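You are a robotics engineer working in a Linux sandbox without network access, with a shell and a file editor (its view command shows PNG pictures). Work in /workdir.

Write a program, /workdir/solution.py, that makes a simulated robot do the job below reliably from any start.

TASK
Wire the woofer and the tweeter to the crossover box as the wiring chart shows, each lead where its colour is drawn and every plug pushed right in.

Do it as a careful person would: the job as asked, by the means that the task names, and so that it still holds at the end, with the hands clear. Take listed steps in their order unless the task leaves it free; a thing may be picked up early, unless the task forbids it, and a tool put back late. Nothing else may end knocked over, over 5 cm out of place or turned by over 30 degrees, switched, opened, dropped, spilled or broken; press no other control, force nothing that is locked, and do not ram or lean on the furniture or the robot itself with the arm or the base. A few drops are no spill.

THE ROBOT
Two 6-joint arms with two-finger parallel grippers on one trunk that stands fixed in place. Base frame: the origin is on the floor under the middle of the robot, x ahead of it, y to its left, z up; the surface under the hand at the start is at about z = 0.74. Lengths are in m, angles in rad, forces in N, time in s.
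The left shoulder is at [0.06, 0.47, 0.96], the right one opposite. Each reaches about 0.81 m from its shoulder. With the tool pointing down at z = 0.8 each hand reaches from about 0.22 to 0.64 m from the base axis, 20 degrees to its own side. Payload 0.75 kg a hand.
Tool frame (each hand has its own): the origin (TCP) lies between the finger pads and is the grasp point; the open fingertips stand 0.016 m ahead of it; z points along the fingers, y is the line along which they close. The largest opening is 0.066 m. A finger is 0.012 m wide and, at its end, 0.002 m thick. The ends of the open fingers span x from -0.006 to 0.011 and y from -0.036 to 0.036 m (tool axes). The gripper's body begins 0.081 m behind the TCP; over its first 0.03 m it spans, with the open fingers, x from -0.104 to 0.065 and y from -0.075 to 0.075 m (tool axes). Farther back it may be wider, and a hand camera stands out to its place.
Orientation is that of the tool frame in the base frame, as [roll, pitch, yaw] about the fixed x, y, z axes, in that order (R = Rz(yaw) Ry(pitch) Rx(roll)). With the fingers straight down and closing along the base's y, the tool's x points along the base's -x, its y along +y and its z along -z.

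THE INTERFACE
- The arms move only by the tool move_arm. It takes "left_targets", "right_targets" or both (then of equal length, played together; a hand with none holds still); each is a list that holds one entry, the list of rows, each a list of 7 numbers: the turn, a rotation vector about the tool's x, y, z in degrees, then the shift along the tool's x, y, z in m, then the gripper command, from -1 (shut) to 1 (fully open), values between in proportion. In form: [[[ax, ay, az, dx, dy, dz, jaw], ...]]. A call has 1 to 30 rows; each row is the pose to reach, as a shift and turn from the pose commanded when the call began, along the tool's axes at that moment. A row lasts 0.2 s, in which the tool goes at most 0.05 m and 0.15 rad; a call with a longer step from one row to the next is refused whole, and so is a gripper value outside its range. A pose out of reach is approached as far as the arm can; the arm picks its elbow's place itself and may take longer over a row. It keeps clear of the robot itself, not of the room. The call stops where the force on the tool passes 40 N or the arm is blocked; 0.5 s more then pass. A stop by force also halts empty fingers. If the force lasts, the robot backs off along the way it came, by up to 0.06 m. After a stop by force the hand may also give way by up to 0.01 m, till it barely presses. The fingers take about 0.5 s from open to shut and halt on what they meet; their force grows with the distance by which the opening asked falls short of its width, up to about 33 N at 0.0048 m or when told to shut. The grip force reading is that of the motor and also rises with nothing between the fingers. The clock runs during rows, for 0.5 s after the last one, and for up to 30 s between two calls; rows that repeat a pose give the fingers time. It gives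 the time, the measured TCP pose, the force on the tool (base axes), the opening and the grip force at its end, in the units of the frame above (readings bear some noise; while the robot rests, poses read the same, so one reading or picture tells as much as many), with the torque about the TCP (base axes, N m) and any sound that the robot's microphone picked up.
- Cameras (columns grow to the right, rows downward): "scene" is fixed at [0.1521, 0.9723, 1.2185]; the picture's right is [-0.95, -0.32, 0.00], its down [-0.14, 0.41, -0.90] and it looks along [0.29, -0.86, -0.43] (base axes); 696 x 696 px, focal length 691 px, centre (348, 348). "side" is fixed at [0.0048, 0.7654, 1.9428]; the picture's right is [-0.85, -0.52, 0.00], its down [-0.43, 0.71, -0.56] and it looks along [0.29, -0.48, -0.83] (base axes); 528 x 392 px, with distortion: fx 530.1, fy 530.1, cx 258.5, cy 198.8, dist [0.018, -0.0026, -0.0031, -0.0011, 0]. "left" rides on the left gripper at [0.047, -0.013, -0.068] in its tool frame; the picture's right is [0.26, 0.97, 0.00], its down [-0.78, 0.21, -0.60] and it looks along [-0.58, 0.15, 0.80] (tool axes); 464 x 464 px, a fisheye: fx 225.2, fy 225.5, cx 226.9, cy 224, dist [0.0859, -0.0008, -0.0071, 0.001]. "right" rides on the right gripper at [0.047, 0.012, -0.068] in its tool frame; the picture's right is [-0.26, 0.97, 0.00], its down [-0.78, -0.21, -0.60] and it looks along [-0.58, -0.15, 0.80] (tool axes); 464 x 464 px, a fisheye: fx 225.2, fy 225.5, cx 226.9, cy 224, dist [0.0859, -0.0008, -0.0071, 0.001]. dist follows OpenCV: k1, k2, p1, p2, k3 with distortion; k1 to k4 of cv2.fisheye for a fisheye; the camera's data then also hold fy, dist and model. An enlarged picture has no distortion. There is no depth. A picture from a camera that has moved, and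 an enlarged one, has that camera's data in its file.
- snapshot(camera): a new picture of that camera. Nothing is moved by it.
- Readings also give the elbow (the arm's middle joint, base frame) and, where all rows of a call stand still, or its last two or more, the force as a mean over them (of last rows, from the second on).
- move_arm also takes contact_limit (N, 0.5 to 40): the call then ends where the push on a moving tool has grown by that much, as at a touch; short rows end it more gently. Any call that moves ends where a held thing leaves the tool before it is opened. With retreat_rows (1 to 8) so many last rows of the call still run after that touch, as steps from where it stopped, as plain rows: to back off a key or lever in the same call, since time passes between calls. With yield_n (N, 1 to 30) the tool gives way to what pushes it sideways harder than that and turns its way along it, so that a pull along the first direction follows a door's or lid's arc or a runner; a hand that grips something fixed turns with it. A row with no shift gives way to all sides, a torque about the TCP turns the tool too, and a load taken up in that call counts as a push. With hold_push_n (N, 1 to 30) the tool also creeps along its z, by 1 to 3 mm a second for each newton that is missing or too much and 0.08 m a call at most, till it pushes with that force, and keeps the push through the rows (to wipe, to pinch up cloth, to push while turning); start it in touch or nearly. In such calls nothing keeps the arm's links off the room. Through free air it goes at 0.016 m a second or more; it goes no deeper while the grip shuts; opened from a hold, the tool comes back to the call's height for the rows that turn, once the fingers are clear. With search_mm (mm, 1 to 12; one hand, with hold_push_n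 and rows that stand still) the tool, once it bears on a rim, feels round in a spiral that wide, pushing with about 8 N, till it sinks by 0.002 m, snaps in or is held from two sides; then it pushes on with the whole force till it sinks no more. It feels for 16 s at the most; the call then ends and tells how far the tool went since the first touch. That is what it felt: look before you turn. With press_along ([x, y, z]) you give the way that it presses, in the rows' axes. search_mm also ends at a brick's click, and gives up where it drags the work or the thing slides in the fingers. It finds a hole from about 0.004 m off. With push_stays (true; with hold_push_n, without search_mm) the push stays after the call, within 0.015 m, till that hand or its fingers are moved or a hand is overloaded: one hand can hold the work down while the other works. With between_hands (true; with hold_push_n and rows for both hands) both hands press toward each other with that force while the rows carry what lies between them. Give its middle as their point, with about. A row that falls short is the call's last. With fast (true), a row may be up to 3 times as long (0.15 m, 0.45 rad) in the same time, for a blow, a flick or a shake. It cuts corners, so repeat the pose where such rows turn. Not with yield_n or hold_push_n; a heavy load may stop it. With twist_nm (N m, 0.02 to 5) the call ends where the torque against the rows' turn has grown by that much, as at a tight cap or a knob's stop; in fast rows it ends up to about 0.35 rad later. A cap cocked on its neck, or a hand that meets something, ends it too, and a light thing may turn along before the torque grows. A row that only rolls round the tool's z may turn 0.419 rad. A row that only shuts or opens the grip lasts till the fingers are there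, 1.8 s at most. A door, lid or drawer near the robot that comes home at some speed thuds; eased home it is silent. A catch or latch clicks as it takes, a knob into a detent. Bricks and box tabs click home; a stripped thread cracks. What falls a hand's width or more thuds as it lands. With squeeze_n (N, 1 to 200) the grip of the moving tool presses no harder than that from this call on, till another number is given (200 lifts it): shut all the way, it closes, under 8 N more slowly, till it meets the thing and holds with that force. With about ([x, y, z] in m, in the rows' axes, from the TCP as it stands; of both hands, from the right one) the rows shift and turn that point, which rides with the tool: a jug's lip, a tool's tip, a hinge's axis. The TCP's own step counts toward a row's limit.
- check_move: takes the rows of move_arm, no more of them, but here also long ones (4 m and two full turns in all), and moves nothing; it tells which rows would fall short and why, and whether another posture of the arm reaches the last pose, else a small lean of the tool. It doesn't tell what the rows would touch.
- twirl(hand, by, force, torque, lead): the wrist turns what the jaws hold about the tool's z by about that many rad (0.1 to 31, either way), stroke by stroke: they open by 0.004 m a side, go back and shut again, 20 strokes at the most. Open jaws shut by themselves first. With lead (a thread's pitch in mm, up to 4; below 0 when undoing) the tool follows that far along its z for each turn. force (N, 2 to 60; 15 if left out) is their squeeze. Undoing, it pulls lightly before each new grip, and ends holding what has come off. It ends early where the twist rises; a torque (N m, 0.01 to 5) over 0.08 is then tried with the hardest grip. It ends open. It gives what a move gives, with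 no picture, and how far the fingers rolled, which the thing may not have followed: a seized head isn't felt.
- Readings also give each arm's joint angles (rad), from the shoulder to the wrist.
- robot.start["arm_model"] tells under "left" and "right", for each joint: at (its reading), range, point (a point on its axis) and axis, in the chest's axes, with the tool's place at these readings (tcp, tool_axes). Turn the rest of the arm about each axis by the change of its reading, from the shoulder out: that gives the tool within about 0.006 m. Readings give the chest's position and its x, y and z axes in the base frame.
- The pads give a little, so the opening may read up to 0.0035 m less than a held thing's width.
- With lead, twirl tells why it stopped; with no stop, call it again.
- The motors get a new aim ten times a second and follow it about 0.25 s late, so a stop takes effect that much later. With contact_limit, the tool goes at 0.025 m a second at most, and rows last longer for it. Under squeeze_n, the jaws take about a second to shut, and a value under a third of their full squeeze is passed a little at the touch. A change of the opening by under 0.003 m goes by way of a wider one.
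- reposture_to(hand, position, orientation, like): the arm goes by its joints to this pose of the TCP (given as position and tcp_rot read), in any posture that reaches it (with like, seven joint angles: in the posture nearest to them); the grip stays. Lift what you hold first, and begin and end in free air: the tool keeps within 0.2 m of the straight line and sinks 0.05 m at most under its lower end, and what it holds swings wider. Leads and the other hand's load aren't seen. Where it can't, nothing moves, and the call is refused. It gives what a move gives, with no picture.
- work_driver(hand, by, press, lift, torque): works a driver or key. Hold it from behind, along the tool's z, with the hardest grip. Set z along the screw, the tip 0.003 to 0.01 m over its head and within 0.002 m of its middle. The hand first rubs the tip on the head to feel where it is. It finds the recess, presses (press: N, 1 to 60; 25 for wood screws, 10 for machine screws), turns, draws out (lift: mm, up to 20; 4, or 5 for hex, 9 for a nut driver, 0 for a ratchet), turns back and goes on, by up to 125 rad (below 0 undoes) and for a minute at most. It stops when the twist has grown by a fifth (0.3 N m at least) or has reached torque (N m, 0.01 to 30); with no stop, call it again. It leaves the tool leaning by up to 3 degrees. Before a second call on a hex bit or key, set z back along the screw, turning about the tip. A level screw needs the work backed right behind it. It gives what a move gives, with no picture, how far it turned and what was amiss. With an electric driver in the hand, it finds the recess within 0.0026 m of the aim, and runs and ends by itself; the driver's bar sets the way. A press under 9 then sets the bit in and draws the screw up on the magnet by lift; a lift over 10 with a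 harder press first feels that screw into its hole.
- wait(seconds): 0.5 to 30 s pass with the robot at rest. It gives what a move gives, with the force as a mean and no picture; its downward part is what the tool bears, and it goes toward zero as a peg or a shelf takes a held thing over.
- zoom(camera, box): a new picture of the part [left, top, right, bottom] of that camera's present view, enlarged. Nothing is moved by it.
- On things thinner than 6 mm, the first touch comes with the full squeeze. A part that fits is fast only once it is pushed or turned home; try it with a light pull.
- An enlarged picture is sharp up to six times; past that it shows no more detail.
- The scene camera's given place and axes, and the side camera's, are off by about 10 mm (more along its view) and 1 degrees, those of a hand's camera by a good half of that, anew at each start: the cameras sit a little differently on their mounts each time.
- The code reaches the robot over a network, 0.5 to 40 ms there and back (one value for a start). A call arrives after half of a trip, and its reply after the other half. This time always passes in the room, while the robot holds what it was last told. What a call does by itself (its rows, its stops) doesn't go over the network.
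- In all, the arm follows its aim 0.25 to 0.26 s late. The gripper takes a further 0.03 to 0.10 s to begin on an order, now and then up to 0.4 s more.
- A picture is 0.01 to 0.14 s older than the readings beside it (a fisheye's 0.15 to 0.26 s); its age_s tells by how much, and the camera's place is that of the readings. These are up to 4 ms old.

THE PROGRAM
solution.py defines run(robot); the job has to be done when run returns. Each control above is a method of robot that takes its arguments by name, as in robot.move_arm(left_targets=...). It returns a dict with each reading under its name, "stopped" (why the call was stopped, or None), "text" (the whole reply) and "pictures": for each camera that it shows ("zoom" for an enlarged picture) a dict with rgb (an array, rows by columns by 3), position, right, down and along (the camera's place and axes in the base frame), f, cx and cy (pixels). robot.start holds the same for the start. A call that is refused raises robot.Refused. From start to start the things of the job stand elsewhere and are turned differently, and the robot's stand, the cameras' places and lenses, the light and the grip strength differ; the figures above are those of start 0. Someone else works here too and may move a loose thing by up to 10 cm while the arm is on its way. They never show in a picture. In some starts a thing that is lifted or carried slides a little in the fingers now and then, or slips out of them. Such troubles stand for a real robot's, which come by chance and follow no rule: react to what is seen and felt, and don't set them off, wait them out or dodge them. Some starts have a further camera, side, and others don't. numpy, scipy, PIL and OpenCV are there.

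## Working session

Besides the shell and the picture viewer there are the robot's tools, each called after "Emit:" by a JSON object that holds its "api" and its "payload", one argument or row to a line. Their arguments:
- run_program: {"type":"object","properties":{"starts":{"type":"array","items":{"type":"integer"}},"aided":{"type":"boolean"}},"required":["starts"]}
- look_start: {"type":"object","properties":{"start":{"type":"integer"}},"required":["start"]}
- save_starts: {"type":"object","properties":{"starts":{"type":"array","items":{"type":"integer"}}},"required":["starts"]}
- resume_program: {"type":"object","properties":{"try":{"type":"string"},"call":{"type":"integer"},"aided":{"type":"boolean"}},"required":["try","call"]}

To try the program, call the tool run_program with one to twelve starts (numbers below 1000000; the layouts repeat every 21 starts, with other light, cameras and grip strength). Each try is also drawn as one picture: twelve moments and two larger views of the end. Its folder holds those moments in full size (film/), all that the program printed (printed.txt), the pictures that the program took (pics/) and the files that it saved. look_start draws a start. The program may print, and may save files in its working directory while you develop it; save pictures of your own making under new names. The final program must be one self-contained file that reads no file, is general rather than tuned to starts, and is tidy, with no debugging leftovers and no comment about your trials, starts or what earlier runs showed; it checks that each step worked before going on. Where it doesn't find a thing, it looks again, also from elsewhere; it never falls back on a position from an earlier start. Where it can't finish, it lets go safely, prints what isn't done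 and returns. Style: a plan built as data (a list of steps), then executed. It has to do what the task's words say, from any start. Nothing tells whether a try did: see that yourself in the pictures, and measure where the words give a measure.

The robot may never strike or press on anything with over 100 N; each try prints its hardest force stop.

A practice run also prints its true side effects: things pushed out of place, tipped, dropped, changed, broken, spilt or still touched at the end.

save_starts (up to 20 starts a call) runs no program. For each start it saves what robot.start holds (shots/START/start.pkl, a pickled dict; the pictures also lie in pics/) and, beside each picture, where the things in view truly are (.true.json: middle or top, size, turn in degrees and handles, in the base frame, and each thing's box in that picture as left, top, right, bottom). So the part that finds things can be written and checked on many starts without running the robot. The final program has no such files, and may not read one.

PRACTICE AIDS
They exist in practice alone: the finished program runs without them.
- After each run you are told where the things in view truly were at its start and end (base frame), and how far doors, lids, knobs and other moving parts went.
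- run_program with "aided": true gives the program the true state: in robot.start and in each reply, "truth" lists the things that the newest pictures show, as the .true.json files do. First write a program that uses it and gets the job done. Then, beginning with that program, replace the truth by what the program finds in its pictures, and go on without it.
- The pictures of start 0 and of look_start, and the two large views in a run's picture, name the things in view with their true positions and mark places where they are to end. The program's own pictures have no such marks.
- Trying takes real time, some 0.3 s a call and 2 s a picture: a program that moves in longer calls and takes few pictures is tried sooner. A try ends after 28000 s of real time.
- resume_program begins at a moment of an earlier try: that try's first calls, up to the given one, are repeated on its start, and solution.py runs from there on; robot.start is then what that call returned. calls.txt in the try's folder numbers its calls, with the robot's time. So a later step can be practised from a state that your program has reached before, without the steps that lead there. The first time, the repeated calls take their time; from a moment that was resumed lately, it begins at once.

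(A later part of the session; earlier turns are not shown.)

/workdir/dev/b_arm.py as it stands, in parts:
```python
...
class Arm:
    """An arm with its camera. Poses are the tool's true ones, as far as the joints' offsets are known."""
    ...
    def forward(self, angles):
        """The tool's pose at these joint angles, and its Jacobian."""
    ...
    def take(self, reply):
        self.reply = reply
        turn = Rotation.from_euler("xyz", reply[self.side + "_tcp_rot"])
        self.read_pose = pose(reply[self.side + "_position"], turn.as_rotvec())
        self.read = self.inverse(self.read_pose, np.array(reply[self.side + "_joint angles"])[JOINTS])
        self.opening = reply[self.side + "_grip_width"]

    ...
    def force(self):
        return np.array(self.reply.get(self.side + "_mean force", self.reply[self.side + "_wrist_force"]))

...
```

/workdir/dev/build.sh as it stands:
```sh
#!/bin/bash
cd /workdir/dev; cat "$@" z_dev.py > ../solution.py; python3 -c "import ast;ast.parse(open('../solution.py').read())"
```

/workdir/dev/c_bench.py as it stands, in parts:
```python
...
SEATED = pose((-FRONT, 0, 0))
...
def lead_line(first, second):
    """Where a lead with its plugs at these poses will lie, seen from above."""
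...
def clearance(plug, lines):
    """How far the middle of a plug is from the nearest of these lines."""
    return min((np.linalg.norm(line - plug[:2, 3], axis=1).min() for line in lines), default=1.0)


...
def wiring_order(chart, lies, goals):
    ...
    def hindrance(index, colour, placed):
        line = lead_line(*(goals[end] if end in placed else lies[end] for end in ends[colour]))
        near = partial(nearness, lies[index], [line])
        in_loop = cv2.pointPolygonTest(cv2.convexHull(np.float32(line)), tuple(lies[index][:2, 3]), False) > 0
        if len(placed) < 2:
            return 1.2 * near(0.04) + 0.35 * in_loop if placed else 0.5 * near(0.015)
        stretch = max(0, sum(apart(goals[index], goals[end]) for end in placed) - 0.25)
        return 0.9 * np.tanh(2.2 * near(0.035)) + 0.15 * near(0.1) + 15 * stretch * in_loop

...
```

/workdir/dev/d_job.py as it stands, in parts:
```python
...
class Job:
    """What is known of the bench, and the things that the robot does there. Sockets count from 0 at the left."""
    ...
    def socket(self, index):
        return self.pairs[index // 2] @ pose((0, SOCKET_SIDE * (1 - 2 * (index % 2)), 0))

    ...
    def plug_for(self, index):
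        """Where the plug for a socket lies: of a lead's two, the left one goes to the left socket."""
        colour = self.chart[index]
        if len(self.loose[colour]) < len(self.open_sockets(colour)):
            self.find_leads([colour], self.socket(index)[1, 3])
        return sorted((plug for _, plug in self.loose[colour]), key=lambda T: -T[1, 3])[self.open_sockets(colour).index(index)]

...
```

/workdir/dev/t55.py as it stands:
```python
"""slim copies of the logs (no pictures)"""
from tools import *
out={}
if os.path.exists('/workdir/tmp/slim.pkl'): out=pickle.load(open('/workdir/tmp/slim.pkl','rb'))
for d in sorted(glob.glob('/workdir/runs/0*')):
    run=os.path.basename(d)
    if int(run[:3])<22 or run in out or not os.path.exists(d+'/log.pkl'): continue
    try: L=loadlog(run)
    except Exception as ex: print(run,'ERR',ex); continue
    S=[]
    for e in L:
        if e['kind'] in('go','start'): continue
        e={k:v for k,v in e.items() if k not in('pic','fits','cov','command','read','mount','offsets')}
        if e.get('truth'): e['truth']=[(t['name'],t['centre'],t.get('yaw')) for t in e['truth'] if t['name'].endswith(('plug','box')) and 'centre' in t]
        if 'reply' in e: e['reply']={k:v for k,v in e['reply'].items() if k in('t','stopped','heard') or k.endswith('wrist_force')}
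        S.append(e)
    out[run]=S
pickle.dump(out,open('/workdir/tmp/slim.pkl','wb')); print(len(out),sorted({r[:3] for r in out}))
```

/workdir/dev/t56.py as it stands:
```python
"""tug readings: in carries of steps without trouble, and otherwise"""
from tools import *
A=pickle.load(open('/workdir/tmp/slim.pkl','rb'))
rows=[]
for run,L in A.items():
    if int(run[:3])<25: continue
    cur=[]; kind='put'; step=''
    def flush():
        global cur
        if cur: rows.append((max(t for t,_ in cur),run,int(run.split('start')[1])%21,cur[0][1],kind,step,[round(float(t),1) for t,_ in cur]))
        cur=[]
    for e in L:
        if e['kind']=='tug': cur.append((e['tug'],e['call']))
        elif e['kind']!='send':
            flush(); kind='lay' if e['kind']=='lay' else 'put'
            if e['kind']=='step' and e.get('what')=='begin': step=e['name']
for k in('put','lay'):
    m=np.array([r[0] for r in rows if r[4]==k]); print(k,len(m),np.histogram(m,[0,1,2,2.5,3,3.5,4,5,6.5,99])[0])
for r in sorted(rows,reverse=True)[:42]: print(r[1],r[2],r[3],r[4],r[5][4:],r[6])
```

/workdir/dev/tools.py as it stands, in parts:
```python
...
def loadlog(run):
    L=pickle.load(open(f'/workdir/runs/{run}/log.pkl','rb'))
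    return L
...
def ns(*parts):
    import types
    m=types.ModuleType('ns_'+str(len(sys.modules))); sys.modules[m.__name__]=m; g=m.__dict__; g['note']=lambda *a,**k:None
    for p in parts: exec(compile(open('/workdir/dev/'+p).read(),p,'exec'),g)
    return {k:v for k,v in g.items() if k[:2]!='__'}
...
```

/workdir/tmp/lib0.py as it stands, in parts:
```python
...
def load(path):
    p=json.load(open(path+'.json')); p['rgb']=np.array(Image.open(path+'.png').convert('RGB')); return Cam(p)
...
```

```bash
cd /workdir/dev; sed -i 's/return 0.9 \* np.tanh(2.2 \* near(0.035)) + 0.15 \* near(0.1) + 15/return np.tanh(2.2 * near(0.035)) + 15/' c_bench.py; python3 t65.py; sed -i "s/c+=len(placed).*/c+=0/" t52.py; python3 - <<'E'
exec(open('/workdir/dev/t65.py').read().split("for k in (map")[0])
import itertools
for k in (9,15,13,1):
    L=by[k]; was=[]
    for e in L:
        if e['kind']=='pairs': pairs=e['pairs']
        if e['kind']=='loose' and not was: loose=e['loose']
        if e['kind']=='hold': was.append(1)
    job=Job(S(start=pickle.load(open(f'/workdir/shots/{k}/start.pkl','rb'))))
    job.pairs=pairs; job.chart=chart=('red','black','red','black','yellow','blue','blue','yellow'); job.loose=loose
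    lies=[job.plug_for(i) for i in range(8)]; goals=[job.socket(i)@SEATED for i in range(8)]
    print(k)
    for i in range(4):
        ends=[j for j in range(4) if chart[j]!=chart[i]]; o=f'  {i}:'
        for placed in ([ends[0]],[ends[1]],ends):
            line=lead_line(*(goals[e] if e in placed else lies[e] for e in ends))
            o+=f" {placed} {clearance(lies[i],[line])*1000:.0f}{'in' if cv2.pointPolygonTest(cv2.convexHull(np.float32(line)), tuple(lies[i][:2, 3]), False) > 0 else ''}"
        print(o)
E
```

```text
0 (0.2s) was 13204756: 1 3 2 0 4 (5:47) 7 5 6
1 (0.2s) was 23014756: (3:41) 0[36] 2[32] 1 3[41] 4 (7:27 by [-25, -40] -20 ->63) 5 6 7
2 (0.2s) was 31204756: 3[44] 1 2 0 4 (7:4 by [19, -20] 0 ->29) 5 6 7[29]
3 (0.2s) was 02134576: 0 (1:49) 2 1 3[19] (5:47) 4 5 (7:35) 6 7[35]
4 (0.6s) was 02134756: 0 (2:31 by [-10, -40] 0 ->57) 1 3 2 4 (7:23 by [-16, -40] -20 ->58) 5 6 7
5 (0.2s) was 32104756: 3 (1:45) 2 1 0 4 (7:22 by [-17, -40] -20 ->60) 5 6 7
6 (0.2s) was 01234567: 0 1 2 3 4 5 (7:50) 6 7
7 (0.2s) was 13207564: (2:49) 1 3 2 0 (7:20 by [35, 40] 20 ->55) 5 6 7 4
8 (0.2s) was 01234576: 0 (2:44) 1 3 2[44] 4 5 6 7
9 (0.2s) was 01234576: 0 1 2 3[43] 4 (5:20 by [-47, -20] -20 ->55) 7 5 6
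10 (0.2s) was 12430675: 0 3 (1:38) 2 1[38] 4 6 7 5
11 (0.2s) was 12034756: 1 2 0 3 4 5 6 7
12 (0.2s) was 32106754: 3 (1:46) 2 1 0 4 6 7 5
13 (0.2s) was 01236475: 0 (2:8 by [-14, 40] 20 ->47) 1 3 2 6[45] (5:37) 4 7 5[37]
14 (0.2s) was 10326754: (2:47) 1 3 2 0 (7:8 by [26, -160] 20 ->56) 5 6[35] 4 7
15 (0.2s) was 12034756: (1:19 by [64, 60] 0 ->65) 2 0 1 3 4 (7:26 by [23, -40] -20 ->55) 5 6 7
16 (0.2s) was 02134576: 0 (2:8 by [9, -60] -20 ->68) 1 3 2 4 5 6 7
17 (0.2s) was 32104576: 0 3 (1:37) 2 1[37] 4 (7:25 by [4, -40] -20 ->61) 5 6 7
18 (0.3s) was 12034567: (2:47) 1 3[39] 2 0 4 (7:35) 5 6 7[35]
19 (0.3s) was 32104756: 3 2 0 1 4 (7:14 by [-10, -40] -20 ->36) 5 6 7[36]
20 (0.2s) was 02134675: 0 (2:7 by [-22, -60] 0 ->43) 1 3 2[43] 4 (6:12 by [13, 40] 0 ->48) 7[37] 5 6
9
  0: [1] 9 [3] 146 [1, 3] 41
  1: [0] 74 [2] 16in [0, 2] 31
  2: [1] 61in [3] 72 [1, 3] 16in
  3: [0] 145 [2] 64 [0, 2] 87
15
  0: [1] 79 [3] 206 [1, 3] 93
  1: [0] 104 [2] 18in [0, 2] 19
  2: [1] 5 [3] 134 [1, 3] 13
  3: [0] 183 [2] 61 [0, 2] 77
13
  0: [1] 45 [3] 173 [1, 3] 80
  1: [0] 102 [2] 16in [0, 2] 13
  2: [1] 32in [3] 102 [1, 3] 8
  3: [0] 166 [2] 47 [0, 2] 58
1
  0: [1] 18 [3] 47 [1, 3] 40
  1: [0] 32in [2] 47in [0, 2] 54in
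  2: [1] 38in [3] 26in [1, 3] 36in
  3: [0] 49 [2] 46in [0, 2] 41in
```

```bash
cd /workdir/dev; ./build.sh a_vision.py b_arm.py c_bench.py d_job.py; mkdir -p old/033; cp a_vision.py b_arm.py c_bench.py d_job.py old/033
```

```text
(no output)
```

Emit:
{"api": "run_program", "payload": {
  "starts": [433,429,421,434,423,428,430,437,438,439,436,435],
  "aided": true
}}

```text
start 433: the program ran to its end; ended at 577 s after 501 calls; force stops 0; side effects: none; picture: runs/033_start433/film.png
truly, at the start (base frame, m): red test lead middle [0.283, 0.229, 0.743]; red plug middle [0.377, 0.295, 0.746], turned -75.0 degrees; red plug middle [0.397, 0.218, 0.746], turned -75.0 degrees; black test lead middle [0.324, 0.026, 0.744]; black plug middle [0.397, 0.115, 0.746], turned -58.0 degrees; black plug middle [0.431, 0.056, 0.746], turned -55.0 degrees; yellow test lead middle [0.341, -0.081, 0.744]; yellow plug middle [0.435, -0.023, 0.746], turned -82.0 degrees; yellow plug middle [0.458, -0.098, 0.746], turned -78.0 degrees; blue test lead middle [0.255, -0.135, 0.742]; blue plug middle [0.357, -0.08, 0.746], turned -78.0 degrees; blue plug middle [0.367, -0.158, 0.746], turned -82.0 degrees; tweeter test box middle [0.575, -0.218, 0.784], turned -90.0 degrees; crossover box middle [0.588, 0.024, 0.782], turned -87.0 degrees; woofer test box middle [0.59, 0.289, 0.784], turned -83.0 degrees
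truly, at the end (base frame, m): red test lead middle [0.402, 0.203, 0.759]; red plug middle [0.501, 0.303, 0.78], turned -82.0 degrees; red plug middle [0.497, 0.109, 0.78], turned -87.0 degrees; black test lead middle [0.408, 0.149, 0.757]; black plug middle [0.508, 0.252, 0.78], turned -82.0 degrees; black plug middle [0.5, 0.057, 0.78], turned -87.0 degrees; yellow test lead middle [0.404, -0.132, 0.762]; yellow plug middle [0.505, -0.019, 0.78], turned -87.0 degrees; yellow plug middle [0.489, -0.245, 0.78], turned -90.0 degrees; blue test lead middle [0.394, -0.131, 0.76]; blue plug middle [0.508, -0.071, 0.78], turned -87.0 degrees; blue plug middle [0.489, -0.193, 0.78], turned -90.0 degrees; thumb nut middle [0.36, -0.535, 0.747], turned -90.0 degrees; grey coil middle [0.44, -0.525, 0.749], turned -65.0 degrees; thumb nut middle [0.39, -0.61, 0.747], turned -90.0 degrees; thumb nut middle [0.46, -0.61, 0.747], turned -90.0 degrees
All eight plugs are right in.

start 429: the program ran to its end; ended at 653 s after 531 calls; force stops 0; side effects: none; picture: runs/033_start429/film.png
truly, at the start (base frame, m): red test lead middle [0.342, 0.136, 0.743]; red plug middle [0.445, 0.187, 0.746], turned -84.0 degrees; red plug middle [0.453, 0.107, 0.746], turned -84.0 degrees; black test lead middle [0.357, -0.044, 0.743]; black plug middle [0.446, 0.028, 0.746], turned -71.0 degrees; black plug middle [0.472, -0.048, 0.746], turned -71.0 degrees; yellow test lead middle [0.347, -0.166, 0.743]; yellow plug middle [0.439, -0.097, 0.746], turned -73.0 degrees; yellow plug middle [0.462, -0.173, 0.746], turned -73.0 degrees; blue test lead middle [0.406, -0.317, 0.743]; blue plug middle [0.518, -0.342, 0.746], turned -123.0 degrees; blue plug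 middle [0.475, -0.409, 0.746], turned -123.0 degrees; woofer test box middle [0.643, 0.193, 0.784], turned -92.0 degrees; crossover box middle [0.65, -0.065, 0.782], turned -90.0 degrees
truly, at the end (base frame, m): red test lead middle [0.464, 0.122, 0.759]; red plug middle [0.557, 0.221, 0.78], turned -91.0 degrees; red plug middle [0.564, 0.025, 0.78], turned -90.0 degrees; black test lead middle [0.463, 0.073, 0.759]; black plug middle [0.556, 0.169, 0.78], turned -91.0 degrees; black plug middle [0.564, -0.027, 0.78], turned -90.0 degrees; yellow test lead middle [0.469, -0.212, 0.762]; yellow plug middle [0.564, -0.103, 0.78], turned -90.0 degrees; yellow plug middle [0.563, -0.322, 0.78], turned -90.0 degrees; blue test lead middle [0.459, -0.212, 0.76]; blue plug middle [0.564, -0.155, 0.78], turned -90.0 degrees; blue plug middle [0.563, -0.27, 0.78], turned -90.0 degrees; new diaphragm middle [0.435, 0.555, 0.748], turned -98.0 degrees; thumb nut middle [0.41, -0.635, 0.747], turned -90.0 degrees; grey coil middle [0.49, -0.625, 0.749], turned -65.0 degrees; reject tray middle [0.575, 0.535, 0.752], turned -90.0 degrees
All eight plugs are right in.

start 421: the program ran to its end; ended at 577 s after 501 calls; force stops 0; side effects: none; picture: runs/033_start421/film.png
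truly, at the start (base frame, m): red test lead middle [0.306, 0.187, 0.743]; red plug middle [0.399, 0.24, 0.746], turned -81.0 degrees; red plug middle [0.427, 0.166, 0.746], turned -85.0 degrees; black test lead middle [0.311, 0.172, 0.744]; black plug middle [0.423, 0.202, 0.746], turned -98.0 degrees; black plug middle [0.413, 0.121, 0.746], turned -95.0 degrees; yellow test lead middle [0.301, -0.121, 0.743]; yellow plug middle [0.391, -0.049, 0.746], turned -72.0 degrees; yellow plug middle [0.416, -0.125, 0.746], turned -72.0 degrees; blue test lead middle [0.283, -0.309, 0.743]; blue plug middle [0.364, -0.227, 0.746], turned -65.0 degrees; blue plug middle [0.397, -0.3, 0.746], turned -65.0 degrees; crossover box middle [0.546, -0.009, 0.782], turned -89.0 degrees; woofer test box middle [0.548, 0.227, 0.784], turned -92.0 degrees; tweeter test box middle [0.532, -0.274, 0.784], turned -94.0 degrees
truly, at the end (base frame, m): red test lead middle [0.363, 0.15, 0.766]; red plug middle [0.463, 0.256, 0.78], turned -91.0 degrees; red plug middle [0.458, 0.079, 0.78], turned -89.0 degrees; black test lead middle [0.362, 0.122, 0.765]; black plug middle [0.462, 0.204, 0.78], turned -92.0 degrees; black plug middle [0.459, 0.027, 0.78], turned -89.0 degrees; yellow test lead middle [0.363, -0.167, 0.763]; yellow plug middle [0.461, -0.049, 0.78], turned -89.0 degrees; yellow plug middle [0.444, -0.293, 0.78], turned -94.0 degrees; blue test lead middle [0.352, -0.165, 0.76]; blue plug middle [0.462, -0.101, 0.78], turned -89.0 degrees; blue plug middle [0.448, -0.241, 0.78], turned -94.0 degrees; thumb nut middle [0.31, -0.585, 0.747], turned -90.0 degrees; grey coil middle [0.39, -0.575, 0.749], turned -65.0 degrees; new diaphragm middle [0.335, 0.605, 0.748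], turned -98.0 degrees; cream coil middle [0.485, -0.555, 0.753], turned -105.0 degrees
the black plug in LOW -: a lead pulls at the black plug
All eight plugs are right in.

start 434: the program ran to its end; ended at 594 s after 503 calls; force stops 0; side effects: none; picture: runs/033_start434/film.png
truly, at the start (base frame, m): red test lead middle [0.32, 0.371, 0.743]; red plug middle [0.435, 0.377, 0.746], turned -107.0 degrees; red plug middle [0.411, 0.301, 0.746], turned -107.0 degrees; black test lead middle [0.361, 0.194, 0.743]; black plug middle [0.468, 0.236, 0.746], turned -89.0 degrees; black plug middle [0.469, 0.156, 0.746], turned -89.0 degrees; yellow test lead middle [0.333, -0.011, 0.743]; yellow plug middle [0.428, 0.056, 0.746], turned -75.0 degrees; yellow plug middle [0.447, -0.024, 0.746], turned -75.0 degrees; blue test lead middle [0.339, -0.076, 0.744]; blue plug middle [0.454, -0.087, 0.746], turned -115.0 degrees; blue plug middle [0.419, -0.159, 0.746], turned -116.0 degrees; woofer test box middle [0.65, 0.335, 0.784], turned -90.0 degrees; crossover box middle [0.65, 0.091, 0.782], turned -90.0 degrees
truly, at the end (base frame, m): red test lead middle [0.465, 0.272, 0.759]; red plug middle [0.564, 0.361, 0.78], turned -90.0 degrees; red plug middle [0.564, 0.181, 0.78], turned -90.0 degrees; black test lead middle [0.464, 0.22, 0.762]; black plug middle [0.564, 0.309, 0.78], turned -90.0 degrees; black plug middle [0.564, 0.129, 0.78], turned -90.0 degrees; yellow test lead middle [0.465, -0.061, 0.765]; yellow plug middle [0.564, 0.053, 0.78], turned -90.0 degrees; yellow plug middle [0.548, -0.188, 0.78], turned -96.0 degrees; blue test lead middle [0.456, -0.059, 0.759]; blue plug middle [0.564, 0.001, 0.78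], turned -90.0 degrees; blue plug middle [0.554, -0.137, 0.78], turned -97.0 degrees; thumb nut middle [0.41, -0.485, 0.747], turned -90.0 degrees; thumb nut middle [0.44, -0.56, 0.747], turned -90.0 degrees; grey coil middle [0.49, -0.475, 0.749], turned -65.0 degrees; thumb nut middle [0.51, -0.56, 0.747], turned -90.0 degrees
All eight plugs are right in.

start 423: the program ran to its end; ended at 572 s after 487 calls; force stops 0; side effects: none; picture: runs/033_start423/film.png
truly, at the start (base frame, m): red test lead middle [0.316, 0.106, 0.743]; red plug middle [0.404, 0.18, 0.746], turned -70.0 degrees; red plug middle [0.431, 0.104, 0.746], turned -70.0 degrees; black test lead middle [0.272, -0.023, 0.743]; black plug middle [0.384, -0.003, 0.746], turned -97.0 degrees; black plug middle [0.372, -0.085, 0.747], turned -104.0 degrees; yellow test lead middle [0.32, -0.128, 0.743]; yellow plug middle [0.431, -0.126, 0.746], turned -110.0 degrees; yellow plug middle [0.411, -0.205, 0.746], turned -111.0 degrees; blue test lead middle [0.284, -0.259, 0.743]; blue plug middle [0.398, -0.251, 0.746], turned -106.0 degrees; blue plug middle [0.376, -0.328, 0.746], turned -106.0 degrees; tweeter test box middle [0.595, -0.325, 0.784], turned -93.0 degrees; crossover box middle [0.588, -0.069, 0.782], turned -89.0 degrees; woofer test box middle [0.6, 0.185, 0.784], turned -90.0 degrees
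truly, at the end (base frame, m): red test lead middle [0.41, 0.117, 0.759]; red plug middle [0.514, 0.211, 0.78], turned -90.0 degrees; red plug middle [0.501, 0.02, 0.78], turned -89.0 degrees; black test lead middle [0.41, 0.067, 0.76]; black plug middle [0.514, 0.159, 0.78], turned -90.0 degrees; black plug middle [0.502, -0.032, 0.78], turned -89.0 degrees; yellow test lead middle [0.414, -0.227, 0.763]; yellow plug middle [0.503, -0.108, 0.78], turned -89.0 degrees; yellow plug middle [0.508, -0.347, 0.78], turned -93.0 degrees; blue test lead middle [0.403, -0.227, 0.76]; blue plug middle [0.504, -0.16, 0.78], turned -89.0 degrees; blue plug middle [0.51, -0.295, 0.78], turned -93.0 degrees; new diaphragm middle [0.385, 0.555, 0.748], turned -98.0 degrees; thumb nut middle [0.36, -0.635, 0.747], turned -90.0 degrees; grey coil middle [0.44, -0.625, 0.749], turned -65.0 degrees; reject tray middle [0.525, 0.535, 0.752], turned -90.0 degrees
All eight plugs are right in.

start 428: the program ran to its end; ended at 525 s after 458 calls; force stops 0; side effects: none; picture: runs/033_start428/film.png
truly, at the start (base frame, m): red test lead middle [0.257, 0.428, 0.742]; red plug middle [0.37, 0.407, 0.746], turned -121.0 degrees; red plug middle [0.328, 0.338, 0.746], turned -121.0 degrees; black test lead middle [0.279, 0.213, 0.743]; black plug middle [0.393, 0.232, 0.746], turned -101.0 degrees; black plug middle [0.378, 0.153, 0.746], turned -101.0 degrees; yellow test lead middle [0.315, 0.014, 0.743]; yellow plug middle [0.42, 0.06, 0.746], turned -87.0 degrees; yellow plug middle [0.425, -0.02, 0.746], turned -87.0 degrees; blue test lead middle [0.254, -0.055, 0.743]; blue plug middle [0.367, -0.081, 0.746], turned -121.0 degrees; blue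 plug middle [0.322, -0.147, 0.746], turned -125.0 degrees; tweeter test box middle [0.585, -0.105, 0.784], turned -88.0 degrees; crossover box middle [0.582, 0.134, 0.782], turned -94.0 degrees; woofer test box middle [0.575, 0.39, 0.784], turned -89.0 degrees
truly, at the end (base frame, m): red test lead middle [0.397, 0.323, 0.762]; red plug middle [0.489, 0.415, 0.78], turned -89.0 degrees; red plug middle [0.504, 0.231, 0.78], turned -95.0 degrees; black test lead middle [0.396, 0.272, 0.759]; black plug middle [0.489, 0.363, 0.78], turned -89.0 degrees; black plug middle [0.5, 0.179, 0.78], turned -95.0 degrees; yellow test lead middle [0.408, -0.016, 0.763]; yellow plug middle [0.494, 0.103, 0.78], turned -95.0 degrees; yellow plug middle [0.501, -0.134, 0.78], turned -88.0 degrees; blue test lead middle [0.391, -0.016, 0.76]; blue plug middle [0.489, 0.051, 0.78], turned -95.0 degrees; blue plug middle [0.499, -0.082, 0.78], turned -88.0 degrees; thumb nut middle [0.36, -0.435, 0.747], turned -90.0 degrees; thumb nut middle [0.39, -0.51, 0.747], turned -90.0 degrees; grey coil middle [0.44, -0.425, 0.749], turned -65.0 degrees; thumb nut middle [0.46, -0.51, 0.747], turned -90.0 degrees
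All eight plugs are right in.

start 430: the program ran to its end; ended at 573 s after 488 calls; force stops 1, the hardest at 40 N; side effects: none; picture: runs/033_start430/film.png
truly, at the start (base frame, m): red test lead middle [0.24, 0.198, 0.741]; red plug middle [0.35, 0.233, 0.746], turned -93.0 degrees; red plug middle [0.346, 0.153, 0.746], turned -93.0 degrees; black test lead middle [0.303, 0.105, 0.743]; black plug middle [0.424, 0.113, 0.746], turned -116.0 degrees; black plug middle [0.389, 0.041, 0.746], turned -116.0 degrees; yellow test lead middle [0.313, -0.079, 0.743]; yellow plug middle [0.422, -0.042, 0.746], turned -91.0 degrees; yellow plug middle [0.42, -0.122, 0.746], turned -91.0 degrees; blue test lead middle [0.36, -0.209, 0.743]; blue plug middle [0.469, -0.171, 0.746], turned -91.0 degrees; blue plug middle [0.467, -0.251, 0.746], turned -91.0 degrees; woofer test box middle [0.572, 0.217, 0.784], turned -89.0 degrees; crossover box middle [0.592, -0.027, 0.782], turned -90.0 degrees; tweeter test box middle [0.59, -0.289, 0.784], turned -91.0 degrees
truly, at the end (base frame, m): red test lead middle [0.4, 0.147, 0.76]; red plug middle [0.493, 0.24, 0.78], turned -88.0 degrees; red plug middle [0.507, 0.063, 0.78], turned -90.0 degrees; black test lead middle [0.402, 0.085, 0.76]; black plug middle [0.495, 0.188, 0.78], turned -88.0 degrees; black plug middle [0.507, 0.011, 0.78], turned -90.0 degrees; yellow test lead middle [0.414, -0.186, 0.772]; yellow plug middle [0.507, -0.065, 0.78], turned -90.0 degrees; yellow plug middle [0.504, -0.312, 0.78], turned -92.0 degrees; blue test lead middle [0.406, -0.186, 0.761]; blue plug middle [0.507, -0.117, 0.78], turned -90.0 degrees; blue plug middle [0.505, -0.261,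 0.78], turned -91.0 degrees; thumb nut middle [0.36, -0.585, 0.747], turned -90.0 degrees; new diaphragm middle [0.385, 0.605, 0.748], turned -98.0 degrees; grey coil middle [0.44, -0.575, 0.749], turned -65.0 degrees; thumb nut middle [0.39, -0.66, 0.747], turned -90.0 degrees
the black plug in LOW -: the left arm stopped in row 3 (left hand): the force on the tool passed its limit at 40 N (the readings are from after the stop); the commanded pose is now the measured one
All eight plugs are right in.

start 437: the program ran to its end; ended at 552 s after 473 calls; force stops 0; side effects: none; picture: runs/033_start437/film.png
truly, at the start (base frame, m): red test lead middle [0.293, 0.222, 0.743]; red plug middle [0.373, 0.304, 0.746], turned -65.0 degrees; red plug middle [0.407, 0.232, 0.746], turned -65.0 degrees; black test lead middle [0.358, 0.101, 0.743]; black plug middle [0.452, 0.166, 0.746], turned -76.0 degrees; black plug middle [0.472, 0.089, 0.746], turned -76.0 degrees; yellow test lead middle [0.317, -0.056, 0.743]; yellow plug middle [0.423, -0.011, 0.746], turned -87.0 degrees; yellow plug middle [0.427, -0.09, 0.746], turned -87.0 degrees; blue test lead middle [0.308, -0.203, 0.743]; blue plug middle [0.422, -0.212, 0.746], turned -115.0 degrees; blue plug middle [0.389, -0.285, 0.746], turned -115.0 degrees; woofer test box middle [0.593, 0.276, 0.784], turned -89.0 degrees; crossover box middle [0.6, 0.035, 0.782], turned -90.0 degrees; tweeter test box middle [0.584, -0.221, 0.784], turned -90.0 degrees
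truly, at the end (base frame, m): red test lead middle [0.409, 0.208, 0.762]; red plug middle [0.506, 0.3, 0.78], turned -88.0 degrees; red plug middle [0.514, 0.125, 0.78], turned -90.0 degrees; black test lead middle [0.411, 0.157, 0.759]; black plug middle [0.508, 0.248, 0.78], turned -88.0 degrees; black plug middle [0.514, 0.073, 0.78], turned -90.0 degrees; yellow test lead middle [0.417, -0.123, 0.763]; yellow plug middle [0.514, -0.003, 0.78], turned -90.0 degrees; yellow plug middle [0.498, -0.247, 0.78], turned -90.0 degrees; blue test lead middle [0.403, -0.121, 0.76]; blue plug middle [0.514, -0.055, 0.78], turned -90.0 degrees; blue plug middle [0.498, -0.195, 0.78], turned -90.0 degrees; thumb nut middle [0.36, -0.535, 0.747], turned -90.0 degrees; grey coil middle [0.44, -0.525, 0.749], turned -65.0 degrees; thumb nut middle [0.39, -0.61, 0.747], turned -90.0 degrees; thumb nut middle [0.46, -0.61, 0.747], turned -90.0 degrees
All eight plugs are right in.

start 438: the program ran to its end; ended at 534 s after 462 calls; force stops 0; side effects: none; picture: runs/033_start438/film.png
truly, at the start (base frame, m): red test lead middle [0.272, 0.303, 0.743]; red plug middle [0.352, 0.385, 0.746], turned -65.0 degrees; red plug middle [0.386, 0.313, 0.746], turned -65.0 degrees; black test lead middle [0.314, 0.108, 0.744]; black plug middle [0.403, 0.182, 0.746], turned -70.0 degrees; black plug middle [0.427, 0.104, 0.746], turned -71.0 degrees; yellow test lead middle [0.361, 0.042, 0.743]; yellow plug middle [0.474, 0.02, 0.746], turned -121.0 degrees; yellow plug middle [0.432, -0.048, 0.746], turned -121.0 degrees; blue test lead middle [0.35, -0.216, 0.743]; blue plug middle [0.463, -0.197, 0.746], turned -101.0 degrees; blue plug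 middle [0.448, -0.275, 0.746], turned -101.0 degrees; woofer test box middle [0.581, 0.32, 0.784], turned -85.0 degrees; tweeter test box middle [0.593, -0.159, 0.784], turned -89.0 degrees; crossover box middle [0.6, 0.085, 0.782], turned -90.0 degrees
truly, at the end (base frame, m): red test lead middle [0.402, 0.248, 0.761]; red plug middle [0.493, 0.338, 0.78], turned -85.0 degrees; red plug middle [0.515, 0.175, 0.78], turned -90.0 degrees; black test lead middle [0.405, 0.199, 0.759]; black plug middle [0.497, 0.286, 0.78], turned -85.0 degrees; black plug middle [0.515, 0.123, 0.78], turned -90.0 degrees; yellow test lead middle [0.42, -0.068, 0.762]; yellow plug middle [0.514, 0.047, 0.78], turned -90.0 degrees; yellow plug middle [0.508, -0.186, 0.78], turned -89.0 degrees; blue test lead middle [0.406, -0.066, 0.762]; blue plug middle [0.514, -0.005, 0.78], turned -90.0 degrees; blue plug middle [0.507, -0.134, 0.78], turned -89.0 degrees; thumb nut middle [0.36, -0.485, 0.747], turned -90.0 degrees; grey coil middle [0.44, -0.475, 0.749], turned -65.0 degrees; thumb nut middle [0.39, -0.56, 0.747], turned -90.0 degrees; thumb nut middle [0.46, -0.56, 0.747], turned -90.0 degrees
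All eight plugs are right in.

start 439: the program ran to its end; ended at 557 s after 488 calls; force stops 0; side effects: none; picture: runs/033_start439/film.png
truly, at the start (base frame, m): red test lead middle [0.284, 0.233, 0.743]; red plug middle [0.38, 0.296, 0.746], turned -77.0 degrees; red plug middle [0.397, 0.218, 0.746], turned -77.0 degrees; black test lead middle [0.337, 0.061, 0.743]; black plug middle [0.412, 0.148, 0.746], turned -61.0 degrees; black plug middle [0.45, 0.078, 0.746], turned -61.0 degrees; yellow test lead middle [0.323, -0.089, 0.743]; yellow plug middle [0.427, -0.041, 0.746], turned -86.0 degrees; yellow plug middle [0.433, -0.12, 0.746], turned -86.0 degrees; blue test lead middle [0.309, -0.231, 0.743]; blue plug middle [0.421, -0.257, 0.746], turned -124.0 degrees; blue plug middle [0.377, -0.323, 0.746], turned -123.0 degrees; crossover box middle [0.576, -0.013, 0.782], turned -89.0 degrees; tweeter test box middle [0.584, -0.265, 0.784], turned -103.0 degrees
truly, at the end (base frame, m): red test lead middle [0.392, 0.158, 0.763]; red plug middle [0.501, 0.244, 0.78], turned -88.0 degrees; red plug middle [0.488, 0.076, 0.78], turned -89.0 degrees; black test lead middle [0.396, 0.108, 0.759]; black plug middle [0.503, 0.192, 0.78], turned -88.0 degrees; black plug middle [0.489, 0.024, 0.78], turned -89.0 degrees; yellow test lead middle [0.397, -0.156, 0.761]; yellow plug middle [0.491, -0.052, 0.78], turned -89.0 degrees; yellow plug middle [0.494, -0.271, 0.78], turned -103.0 degrees; blue test lead middle [0.394, -0.159, 0.76]; blue plug middle [0.492, -0.104, 0.78], turned -89.0 degrees; blue plug middle [0.506, -0.221, 0.78], turned -103.0 degrees; thumb nut middle [0.36, -0.585, 0.747], turned -90.0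 degrees; grey coil middle [0.44, -0.575, 0.749], turned -65.0 degrees; new diaphragm middle [0.385, 0.605, 0.748], turned -98.0 degrees; thumb nut middle [0.39, -0.66, 0.747], turned -90.0 degrees
All eight plugs are right in.

start 436: the program ran to its end; ended at 575 s after 495 calls; force stops 0; side effects: none; picture: runs/033_start436/film.png
truly, at the start (base frame, m): red test lead middle [0.309, 0.138, 0.743]; red plug middle [0.391, 0.218, 0.746], turned -66.0 degrees; red plug middle [0.423, 0.145, 0.746], turned -66.0 degrees; black test lead middle [0.314, -0.042, 0.743]; black plug middle [0.381, 0.051, 0.746], turned -56.0 degrees; black plug middle [0.426, -0.015, 0.746], turned -56.0 degrees; yellow test lead middle [0.349, -0.208, 0.743]; yellow plug middle [0.452, -0.155, 0.746], turned -83.0 degrees; yellow plug middle [0.461, -0.234, 0.746], turned -83.0 degrees; blue test lead middle [0.324, -0.404, 0.743]; blue plug middle [0.418, -0.338, 0.746], turned -75.0 degrees; blue plug middle [0.438, -0.415, 0.746], turned -75.0 degrees; tweeter test box middle [0.584, -0.315, 0.784], turned -89.0 degrees; woofer test box middle [0.576, 0.177, 0.784], turned -92.0 degrees; crossover box middle [0.585, -0.069, 0.782], turned -94.0 degrees
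truly, at the end (base frame, m): red test lead middle [0.399, 0.117, 0.759]; red plug middle [0.491, 0.205, 0.78], turned -91.0 degrees; red plug middle [0.506, 0.027, 0.78], turned -94.0 degrees; black test lead middle [0.394, 0.065, 0.764]; black plug middle [0.489, 0.153, 0.78], turned -91.0 degrees; black plug middle [0.502, -0.025, 0.78], turned -94.0 degrees; yellow test lead middle [0.409, -0.221, 0.763]; yellow plug middle [0.497, -0.101, 0.78], turned -94.0 degrees; yellow plug middle [0.499, -0.343, 0.78], turned -88.0 degrees; blue test lead middle [0.393, -0.221, 0.759]; blue plug middle [0.493, -0.152, 0.78], turned -94.0 degrees; blue plug middle [0.498, -0.291, 0.78], turned -88.0 degrees; new diaphragm middle [0.385, 0.555, 0.748], turned -98.0 degrees; thumb nut middle [0.36, -0.635, 0.747], turned -90.0 degrees; grey coil middle [0.44, -0.625, 0.749], turned -65.0 degrees; reject tray middle [0.525, 0.535, 0.752], turned -90.0 degrees
All eight plugs are right in.

start 435: the program ran to its end; ended at 587 s after 506 calls; force stops 0; side effects: none; picture: runs/033_start435/film.png
truly, at the start (base frame, m): red test lead middle [0.314, 0.176, 0.743]; red plug middle [0.406, 0.245, 0.746], turned -74.0 degrees; red plug middle [0.429, 0.168, 0.746], turned -74.0 degrees; black test lead middle [0.292, -0.039, 0.744]; black plug middle [0.38, 0.038, 0.746], turned -68.0 degrees; black plug middle [0.405, -0.039, 0.746], turned -70.0 degrees; yellow test lead middle [0.328, -0.123, 0.743]; yellow plug middle [0.443, -0.11, 0.746], turned -104.0 degrees; yellow plug middle [0.423, -0.188, 0.746], turned -104.0 degrees; blue test lead middle [0.332, -0.408, 0.743]; blue plug middle [0.427, -0.343, 0.746], turned -76.0 degrees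; blue plug middle [0.446, -0.421, 0.746], turned -76.0 degrees; tweeter test box middle [0.582, -0.321, 0.784], turned -95.0 degrees; woofer test box middle [0.58, 0.182, 0.784], turned -90.0 degrees; crossover box middle [0.588, -0.054, 0.782], turned -87.0 degrees
truly, at the end (base frame, m): red test lead middle [0.395, 0.117, 0.763]; red plug middle [0.494, 0.208, 0.78], turned -90.0 degrees; red plug middle [0.498, 0.032, 0.78], turned -87.0 degrees; black test lead middle [0.398, 0.066, 0.758]; black plug middle [0.494, 0.156, 0.78], turned -90.0 degrees; black plug middle [0.501, -0.02, 0.78], turned -87.0 degrees; yellow test lead middle [0.409, -0.215, 0.763]; yellow plug middle [0.505, -0.096, 0.78], turned -87.0 degrees; yellow plug middle [0.494, -0.339, 0.78], turned -95.0 degrees; blue test lead middle [0.4, -0.214, 0.76]; blue plug middle [0.507, -0.148, 0.78], turned -87.0 degrees; blue plug middle [0.499, -0.287, 0.78], turned -95.0 degrees; new diaphragm middle [0.385, 0.555, 0.748], turned -98.0 degrees; thumb nut middle [0.36, -0.635, 0.747], turned -90.0 degrees; grey coil middle [0.44, -0.625, 0.749], turned -65.0 degrees; reject tray middle [0.525, 0.535, 0.752], turned -90.0 degrees
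All eight plugs are right in.
```

```bash
cd /workdir/dev; python3 t55.py; python3 t66.py 033 | head -8; python3 t56.py | grep 033_; python3 tl.py 033_start430 90 190 full | cut -c1-170 | grep -v 'plugs\|tug 0'; python3 tl.py 033_start421 180 290 | cut -c1-150
```

```text
95 ['022', '023', '024', '025', '026', '027', '028', '029', '030', '031', '032', '033']
110 [99  6  3  2  0  0  0]
3.2 033_start439 19 64 back 48 op 11.4
3.1 033_start423 3 213 back 48 op 11.2
2.4 033_start439 19 309 back 48 op 11.3
2.4 033_start435 15 62 back 48 op 11.0
2.1 033_start437 17 247 back 48 op 11.3
2.0 033_start433 13 186 back 48 op 11.5
1.8 033_start429 9 107 back 48 op 11.4
033_start421 1 206 put black plug in LOW - [0.0, 0.0, 0.0, 0.5, 0.7, 0.2, 0.5, 3.9, 6.9]
033_start429 9 263 put black plug in LOW - [3.3, 3.7, 0.5, 0.3]
033_start429 9 108 put black plug in woofer - [2.6, 3.7, 2.3, 0.0]
      90 push [7.7 0.1 0.4] [-6.4 10.   3.6] 6.8
      91 push [11.  -0.2  0.2] [-6.4  9.4  3.7] 6.1
      92 push [11.8 -0.1  0.2] [-8.7 11.6  4.6] 7.7
      93 push [12.8 -0.6 -0.6] [-12.3  13.7   6. ] 9.2
      94 push [13.  -0.8 -1.1] [-15.2  15.3   7.4] 11.5
      95 push [13.6 -1.5 -2.3] [-21.   21.7  10.2] 13.5
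      96 push [13.6 -1.6 -3.5] [-21.5  20.   11.5] 15.9
    97 STOP stopped in row 3 (left hand): the force on the tool passed its limit at 40 N (the readings are from 
    98 TROUBLE the black plug in LOW -: the left arm stopped in row 3 (left hand): the force on the tool passed its limit at 40 N (the readings are from after the st
101 t=151 the black plug in LOW -
    103 pair 1  0.93 [-0.5  0.  -0.   0.1  0.2  0. ]
    103 gap 3  0.89 [-5.2  0.2  0.1 -3.9  0.   0.5]
      106 run [ 6.1  0.4 -0.2] [-4.4  4.6  1.5] 0
      107 run [10.6 -0.4  0.2] [-5.2  4.9  1.3] 0
      108 run [13.3  0.   0.2] [-6.   6.   0.9] 0
      110 push [13.3  0.  -0. ] [-2.2  1.9  1. ] 2.5
      111 push [13.5 -0.7 -0.9] [-8.3  3.9  2.5] 4.7
      112 push [13.8 -1.2 -1.6] [-12.8   6.3   2.3] 7.0
      113 push [14.3 -1.3 -1.8] [-20.5   9.    3.9] 8.9
      114 push [15.1 -1.1 -1.5] [-20.3   4.9  -0.1] 10.6
      115 push [19.7 -0.1  0.2] [-14.4  -4.1  -0.8] 8.5
      116 push [19.9 -0.4  0.1] [-20.8   4.6   0.7] 10.8
    121 pair 1  0.90 [ 0.9 -0.3  0.2 -0.   0.  -0.3]
    121 gap 3  0.88 [ 0.6 -0.   0.  -1.6 -0.   0.6]
121 t=175 the red plug in LOW +
    123 hold left cost 0.15 lean -10 pitch 16 skew 0 op 25 at [343. 156.] -3
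    127 follow  red 0.95 [-0.3 -0.7  0.8 -0.9  1.6  0.6]
    130 follow  red 0.95 [-0.1  0.2  0.2 -0.2  0.1  0.1]
    136 hold  red 0.99 [ 0.2  0.2  0.1 -0.6 -3.1  0.8]
    148 pair 1  0.96 [ 0.4  0.4  0.4  0.  -0.1  0.1]
    150 hold  red 1.00 [-0.2  0.1  0.1 -0.8 -2.2  0.2]
      151 run [-14.1  -0.5   1.7] [-5.3  5.6  0.4] 0
      152 run [-8.9  0.5  0.2] [-5.6  5.4  0.8] 0
      153 run [-5.5  0.2  0.8] [-5.1  5.   1.3] 0
      154 run [-1.1 -0.1  0.9] [-5.5  5.4  0.7] 0
      155 push [ 1.4 -0.5 -0.5] [-1.4  1.   0.4] 0.0
      156 push [ 1.9 -0.1 -0.5] [-1.6  0.2  0.9] 2.0
      157 push [ 5.   0.2 -0.1] [-2.5  2.3 -0.1] 1.4
      158 push [ 6.6  0.1 -0.3] [-3.8  1.2  1.8] 2.3
      159 push [10.   0.3  0. ] [-1.  -2.3 -1.5] 1.4
      160 push [10.4  0.4 -0.1] [-3.2  0.8 -0.4] 3.6
      161 push [12.   0.3 -0.3] [-5.9  2.5  2.2] 4.4
      162 push [13.2 -0.  -0.1] [-8.7  2.   2. ] 5.7
      163 push [13.7 -0.  -0. ] [-10.7   2.9   0.2] 7.7
      164 push [16.9 -0.2 -0.1] [-10.1   0.7  -0.6] 7.1
      165 push [18.1  0.2 -0. ] [-12.4  -0.1   0.9] 8.3
    170 pair 1  0.96 [ 0.  -0.1  0.  -0.1 -0.1 -0. ]
    170 gap 2  0.97 [-0.  -0.   0.   3.7  0.1  0.2]
170 t=225 the black plug in woofer -
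    172 hold left cost 0.09 lean -0 pitch 16 skew 0 op 25 at [427. 122.] 27
    176 follow  black 0.74 [ 1.  -0.  -0.  -2.6  0.7  0.2]
    179 follow  black 0.75 [ 0.3 -0.1  0.2 -3.5  0.5  0.1]
    186 hold  black 0.99 [-0.9  0.1  0.8 -2.4 -0.5  0.4]
t 572.8
    180-184 run-> push n=5 end [17.5  0.4 -0.8] F [-17.   1.   3.] minFx -17 owed 9.1
    189 gap 1  0.86 [-0.1  0.1  0.1  3.1 -0.2  0.6]
189 t=238 the black plug in LOW -
    191 hold left cost 0.15 lean -10 pitch 16 skew 0 op 25 at [395. 132.] -13
    213 tug 3.9 [-2.8  8.7 -2.2]
    214 tug 6.9 [-2.2 12.3 -2.5]
    219 TROUBLE the black plug in LOW -: a lead pulls at the black plug
221 t=271 the black plug in LOW -
    223 hold left cost 0.15 lean -10 pitch 16 skew 0 op 25 at [378.  51.] -42
    249-265 run->[-2.2 -0.4  0.7] push n=13 end [17.6  0.2 -1.1] F [-15.   5.   3.] minFx -15 owed 12.8
    270 gap 3  0.83 [ 0.2 -0.   0.   0.9  0.   0.1]
270 t=324 the yellow plug in HIGH +
    273 hold right cost 0.10 lean 0 pitch 16 skew 0 op 25 at [389. -50.] 18
t 576.6
```

```bash
cd /workdir/dev; cat > t67.py <<'E'
"""t67.py RUN a b: pushes with headings, tugs"""
from tools import *
from types import SimpleNamespace as S
globals().update(ns('a_vision.py','b_arm.py'))
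L=loadlog(sys.argv[1]); a,b=map(int,sys.argv[2:4])
st=dict(L[0]['start'],pictures={s:dict(L[0]['lens'][s],rgb=np.full((464,464,3),100,np.uint8)) for s in('left','right')})
arms={s:Arm(S(start=st),s) for s in('left','right')}
for e in L:
    if not a<=e['call']<=b: continue
    if e['kind']=='hold': print('hold',e['side'],e['cost'],e['lean']*57.3)
    if e['kind']=='fit': print(e['call'],e['what'],round(e['share'],2),(e['change']*np.r_[[1000]*3,[57.3]*3]).round(1))
    if e['kind']=='send':
        A=arms[e['side']]; A.take(e['reply']); J=A.forward(A.read)[1].T; tq=J@np.r_[A.force,e['reply'][e['side']+'_torque']]; r=e['reply']
        if r['stopped']: print(e['call'],'STOP',A.force)
    if e['kind']=='go': g=e
    if e['kind']=='step' and e['what'] in('run','push'): print(e['call'],e['what'],(e['tip']*1000).round(1),'F',A.force.round(0),'tq',tq.round(1),''.join('-0+'[int(h)+1] for h in g['heading']),'lag',(g['lag']*1000).round(),'q',(g['read']*1000).round()[:3],r.get('heard') or '')
E
python3 t67.py 033_start430 50 118
```

```text
hold left 0.374978976760881 -10.000736613927508
57 follow 0.84 [-0.3  0.2 -0.5  0.5  1.2  0.9]
60 follow 0.83 [ 0.2 -0.1  0.3  0.   0.1  0. ]
67 hold 0.98 [-0.4  0.1  0.   0.1 -0.4  0.8]
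77 pair 0.83 [-0.5 -0.9 -0.   0.2 -0.2  0.2]
79 hold 1.0 [ 0.3  0.1 -0.2  0.2 -0.7  0.3]
80 run [-12.8  -0.5   1.5] F [-5.  6.  1.] tq [-0.3  0.5  1.9  0.1  1.1 -0. ] -+-++- lag [ -2.  13. -17.   4.   9.  -5.] q [ 932.  858. 1207.] 
81 run [-8.1  0.1  0.3] F [-5.  6.  1.] tq [-0.3  0.8  2.1  0.2  1.2 -0. ] -+-++- lag [ -2.  12. -17.   8.  10. -11.] q [ 926.  871. 1185.] 
82 run [-4.4 -1.4 -1.1] F [-5.  6.  1.] tq [-0.3  0.6  2.   0.1  1.2  0. ] -+-++- lag [-1. -0.  7. -7. -9.  5.] q [ 921.  891. 1145.] 
83 run [-3.   2.  -2.3] F [ 5. -7. -2.] tq [ 0.5  0.  -1.8 -0.1 -1.3  0. ] --+--+ lag [ -2. -37.   7.  -0.  -6.   2.] q [ 917.  884. 1166.] 
84 push [-1.8  0.4 -0.3] F [-4.  5.  1.] tq [-0.3  0.5  1.6  0.1  1.   0. ] -+-++- lag [ -3.   7. -16.   7.   8. -10.] q [ 916.  884. 1161.] 
85 push [ 1.4 -0.3  1.3] F [-5.  6.  1.] tq [-0.2  0.6  2.1  0.1  1.3 -0. ] -+-++- lag [ -2.   9. -16.   6.  12.  -7.] q [ 912.  888. 1146.] 
86 push [2.3 0.2 0.7] F [-6.  6.  1.] tq [-0.   0.9  2.3  0.2  1.3 -0. ] -+-++- lag [ -3.  15. -29.   6.  20. -10.] q [ 909.  891. 1143.] 
87 push [5.1 0.2 0.3] F [-6.  7.  1.] tq [-0.3  0.8  2.5  0.2  1.7  0. ] -+-++- lag [-3.  7. -8. -2. -3. -0.] q [ 906.  907. 1108.] 
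88 push [5.5 0.2 0.2] F [ 3. -7. -2.] tq [ 1.5  0.2 -1.5  0.2 -1.3 -0. ] --+--+ lag [ -5. -33.   2.  -5.  -9.  -1.] q [ 905.  903. 1117.] 
89 push [ 6.  -0.1  0.3] F [-4.  5.  3.] tq [-0.6 -0.3  1.3  0.1  1.3  0.2] -+-+-- lag [  4.  17. -22.   3.  -9. -13.] q [ 904.  902. 1120.] 
90 push [7.7 0.1 0.4] F [-8. 12.  3.] tq [-1.5  0.2  3.1  0.1  2.4  0.1] -+-++- lag [  3.  18. -22.   6.  -4. -20.] q [ 903.  908. 1109.] 
91 push [11.  -0.2  0.2] F [-8. 11.  4.] tq [-1.3  0.1  2.9  0.   2.3  0.1] -+-++- lag [  4.  13. -14.   3.  -9. -14.] q [ 898.  916. 1093.] 
92 push [11.8 -0.1  0.2] F [-10.  13.   4.] tq [-1.3 -0.1  3.4  0.1  2.8  0.2] -+-++- lag [  2.  17. -21.   2.  -8. -17.] q [ 896.  917. 1090.] 
93 push [12.8 -0.6 -0.6] F [-14.  16.   6.] tq [-0.5 -0.2  4.2  0.3  3.4  0.2] -+--+- lag [  0.  15. -17.  -6. -13. -20.] q [ 895.  924. 1078.] 
94 push [13.  -0.8 -1.1] F [-17.  17.   7.] tq [ 0.  -0.3  4.8  0.6  4.   0.3] -+---- lag [ -3.  17. -21.  -4. -23. -25.] q [ 896.  926. 1076.] 
95 push [13.6 -1.5 -2.3] F [-23.  23.  10.] tq [-0.  -0.7  6.3  0.7  5.2  0.2] -+-+-- lag [ -5.  13. -15.  -3. -31. -25.] q [ 895.  933. 1066.] 
96 push [13.6 -1.6 -3.5] F [-23.  22.  11.] tq [ 0.8 -1.3  5.9  0.9  5.2  0.3] -+---- lag [ -7.  15. -19. -13. -33. -22.] q [ 894.  934. 1066.] 
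97 STOP [-26.49  24.89  12.45]
103 pair 0.93 [-0.5  0.  -0.   0.1  0.2  0. ]
103 gap 0.89 [-5.2  0.2  0.1 -3.9  0.   0.5]
106 run [ 6.1  0.4 -0.2] F [-4.  5.  2.] tq [ 0.   0.3  1.6 -0.   1.2 -0. ] -+-++- lag [-4. 14. -8.  3.  3.  1.] q [ 812.  893. 1130.] 
107 run [10.6 -0.4  0.2] F [-5.  5.  1.] tq [ 0.2  0.5  1.8  0.   1.3 -0. ] -+-+-- lag [-1. 14. -8. -8. -1.  3.] q [ 804.  901. 1115.] 
108 run [13.3  0.   0.2] F [-6.  6.  1.] tq [0.1 0.7 2.1 0.  1.3 0. ] -+--+- lag [ -1.  14.  -6. -11.   5.  10.] q [ 802.  908. 1100.] 
110 push [13.3  0.  -0. ] F [-7.  7.  2.] tq [0.2 0.3 2.3 0.  1.6 0. ] -+-++- lag [ -4.  18. -15.  -8.   7.   3.] q [ 801.  911. 1094.] 
111 push [13.5 -0.7 -0.9] F [-13.   9.   4.] tq [2.2 0.3 3.4 0.5 2.5 0.1] -+--+- lag [-11.  14. -13. -13.   2.   2.] q [ 802.  917. 1084.] 
112 push [13.8 -1.2 -1.6] F [-18.  11.   4.] tq [3.2 1.4 5.2 0.7 3.6 0.1] -+-+-- lag [-21.   8. -13. -19. -12.   7.] q [ 800.  921. 1078.] 
113 push [14.3 -1.3 -1.8] F [-26.  14.   5.] tq [5.5 1.6 6.7 1.3 4.7 0.2] -+---+ lag [-34.   4. -12. -30. -18.  11.] q [ 801.  924. 1074.] 
114 push [15.1 -1.1 -1.5] F [-26.  10.   1.] tq [7.3 3.8 7.4 1.7 4.7 0.1] -+---- lag [-46.  -5. -15. -36. -24.   7.] q [ 800.  924. 1072.] 
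115 push [19.7 -0.1  0.2] F [-20.   1.   0.] tq [ 8.6  2.6  4.6  1.9  2.9 -0. ] -+---+ lag [-56.  -0. -13. -31. -15.   9.] q [ 796.  925. 1070.] snap
116 push [19.9 -0.4  0.1] F [-26.  10.   2.] tq [ 7.6  3.1  6.9  1.6  4.5 -0. ] -+-++- lag [-49.   4. -21. -26.  -8.   6.] q [ 792.  930. 1056.] 
```

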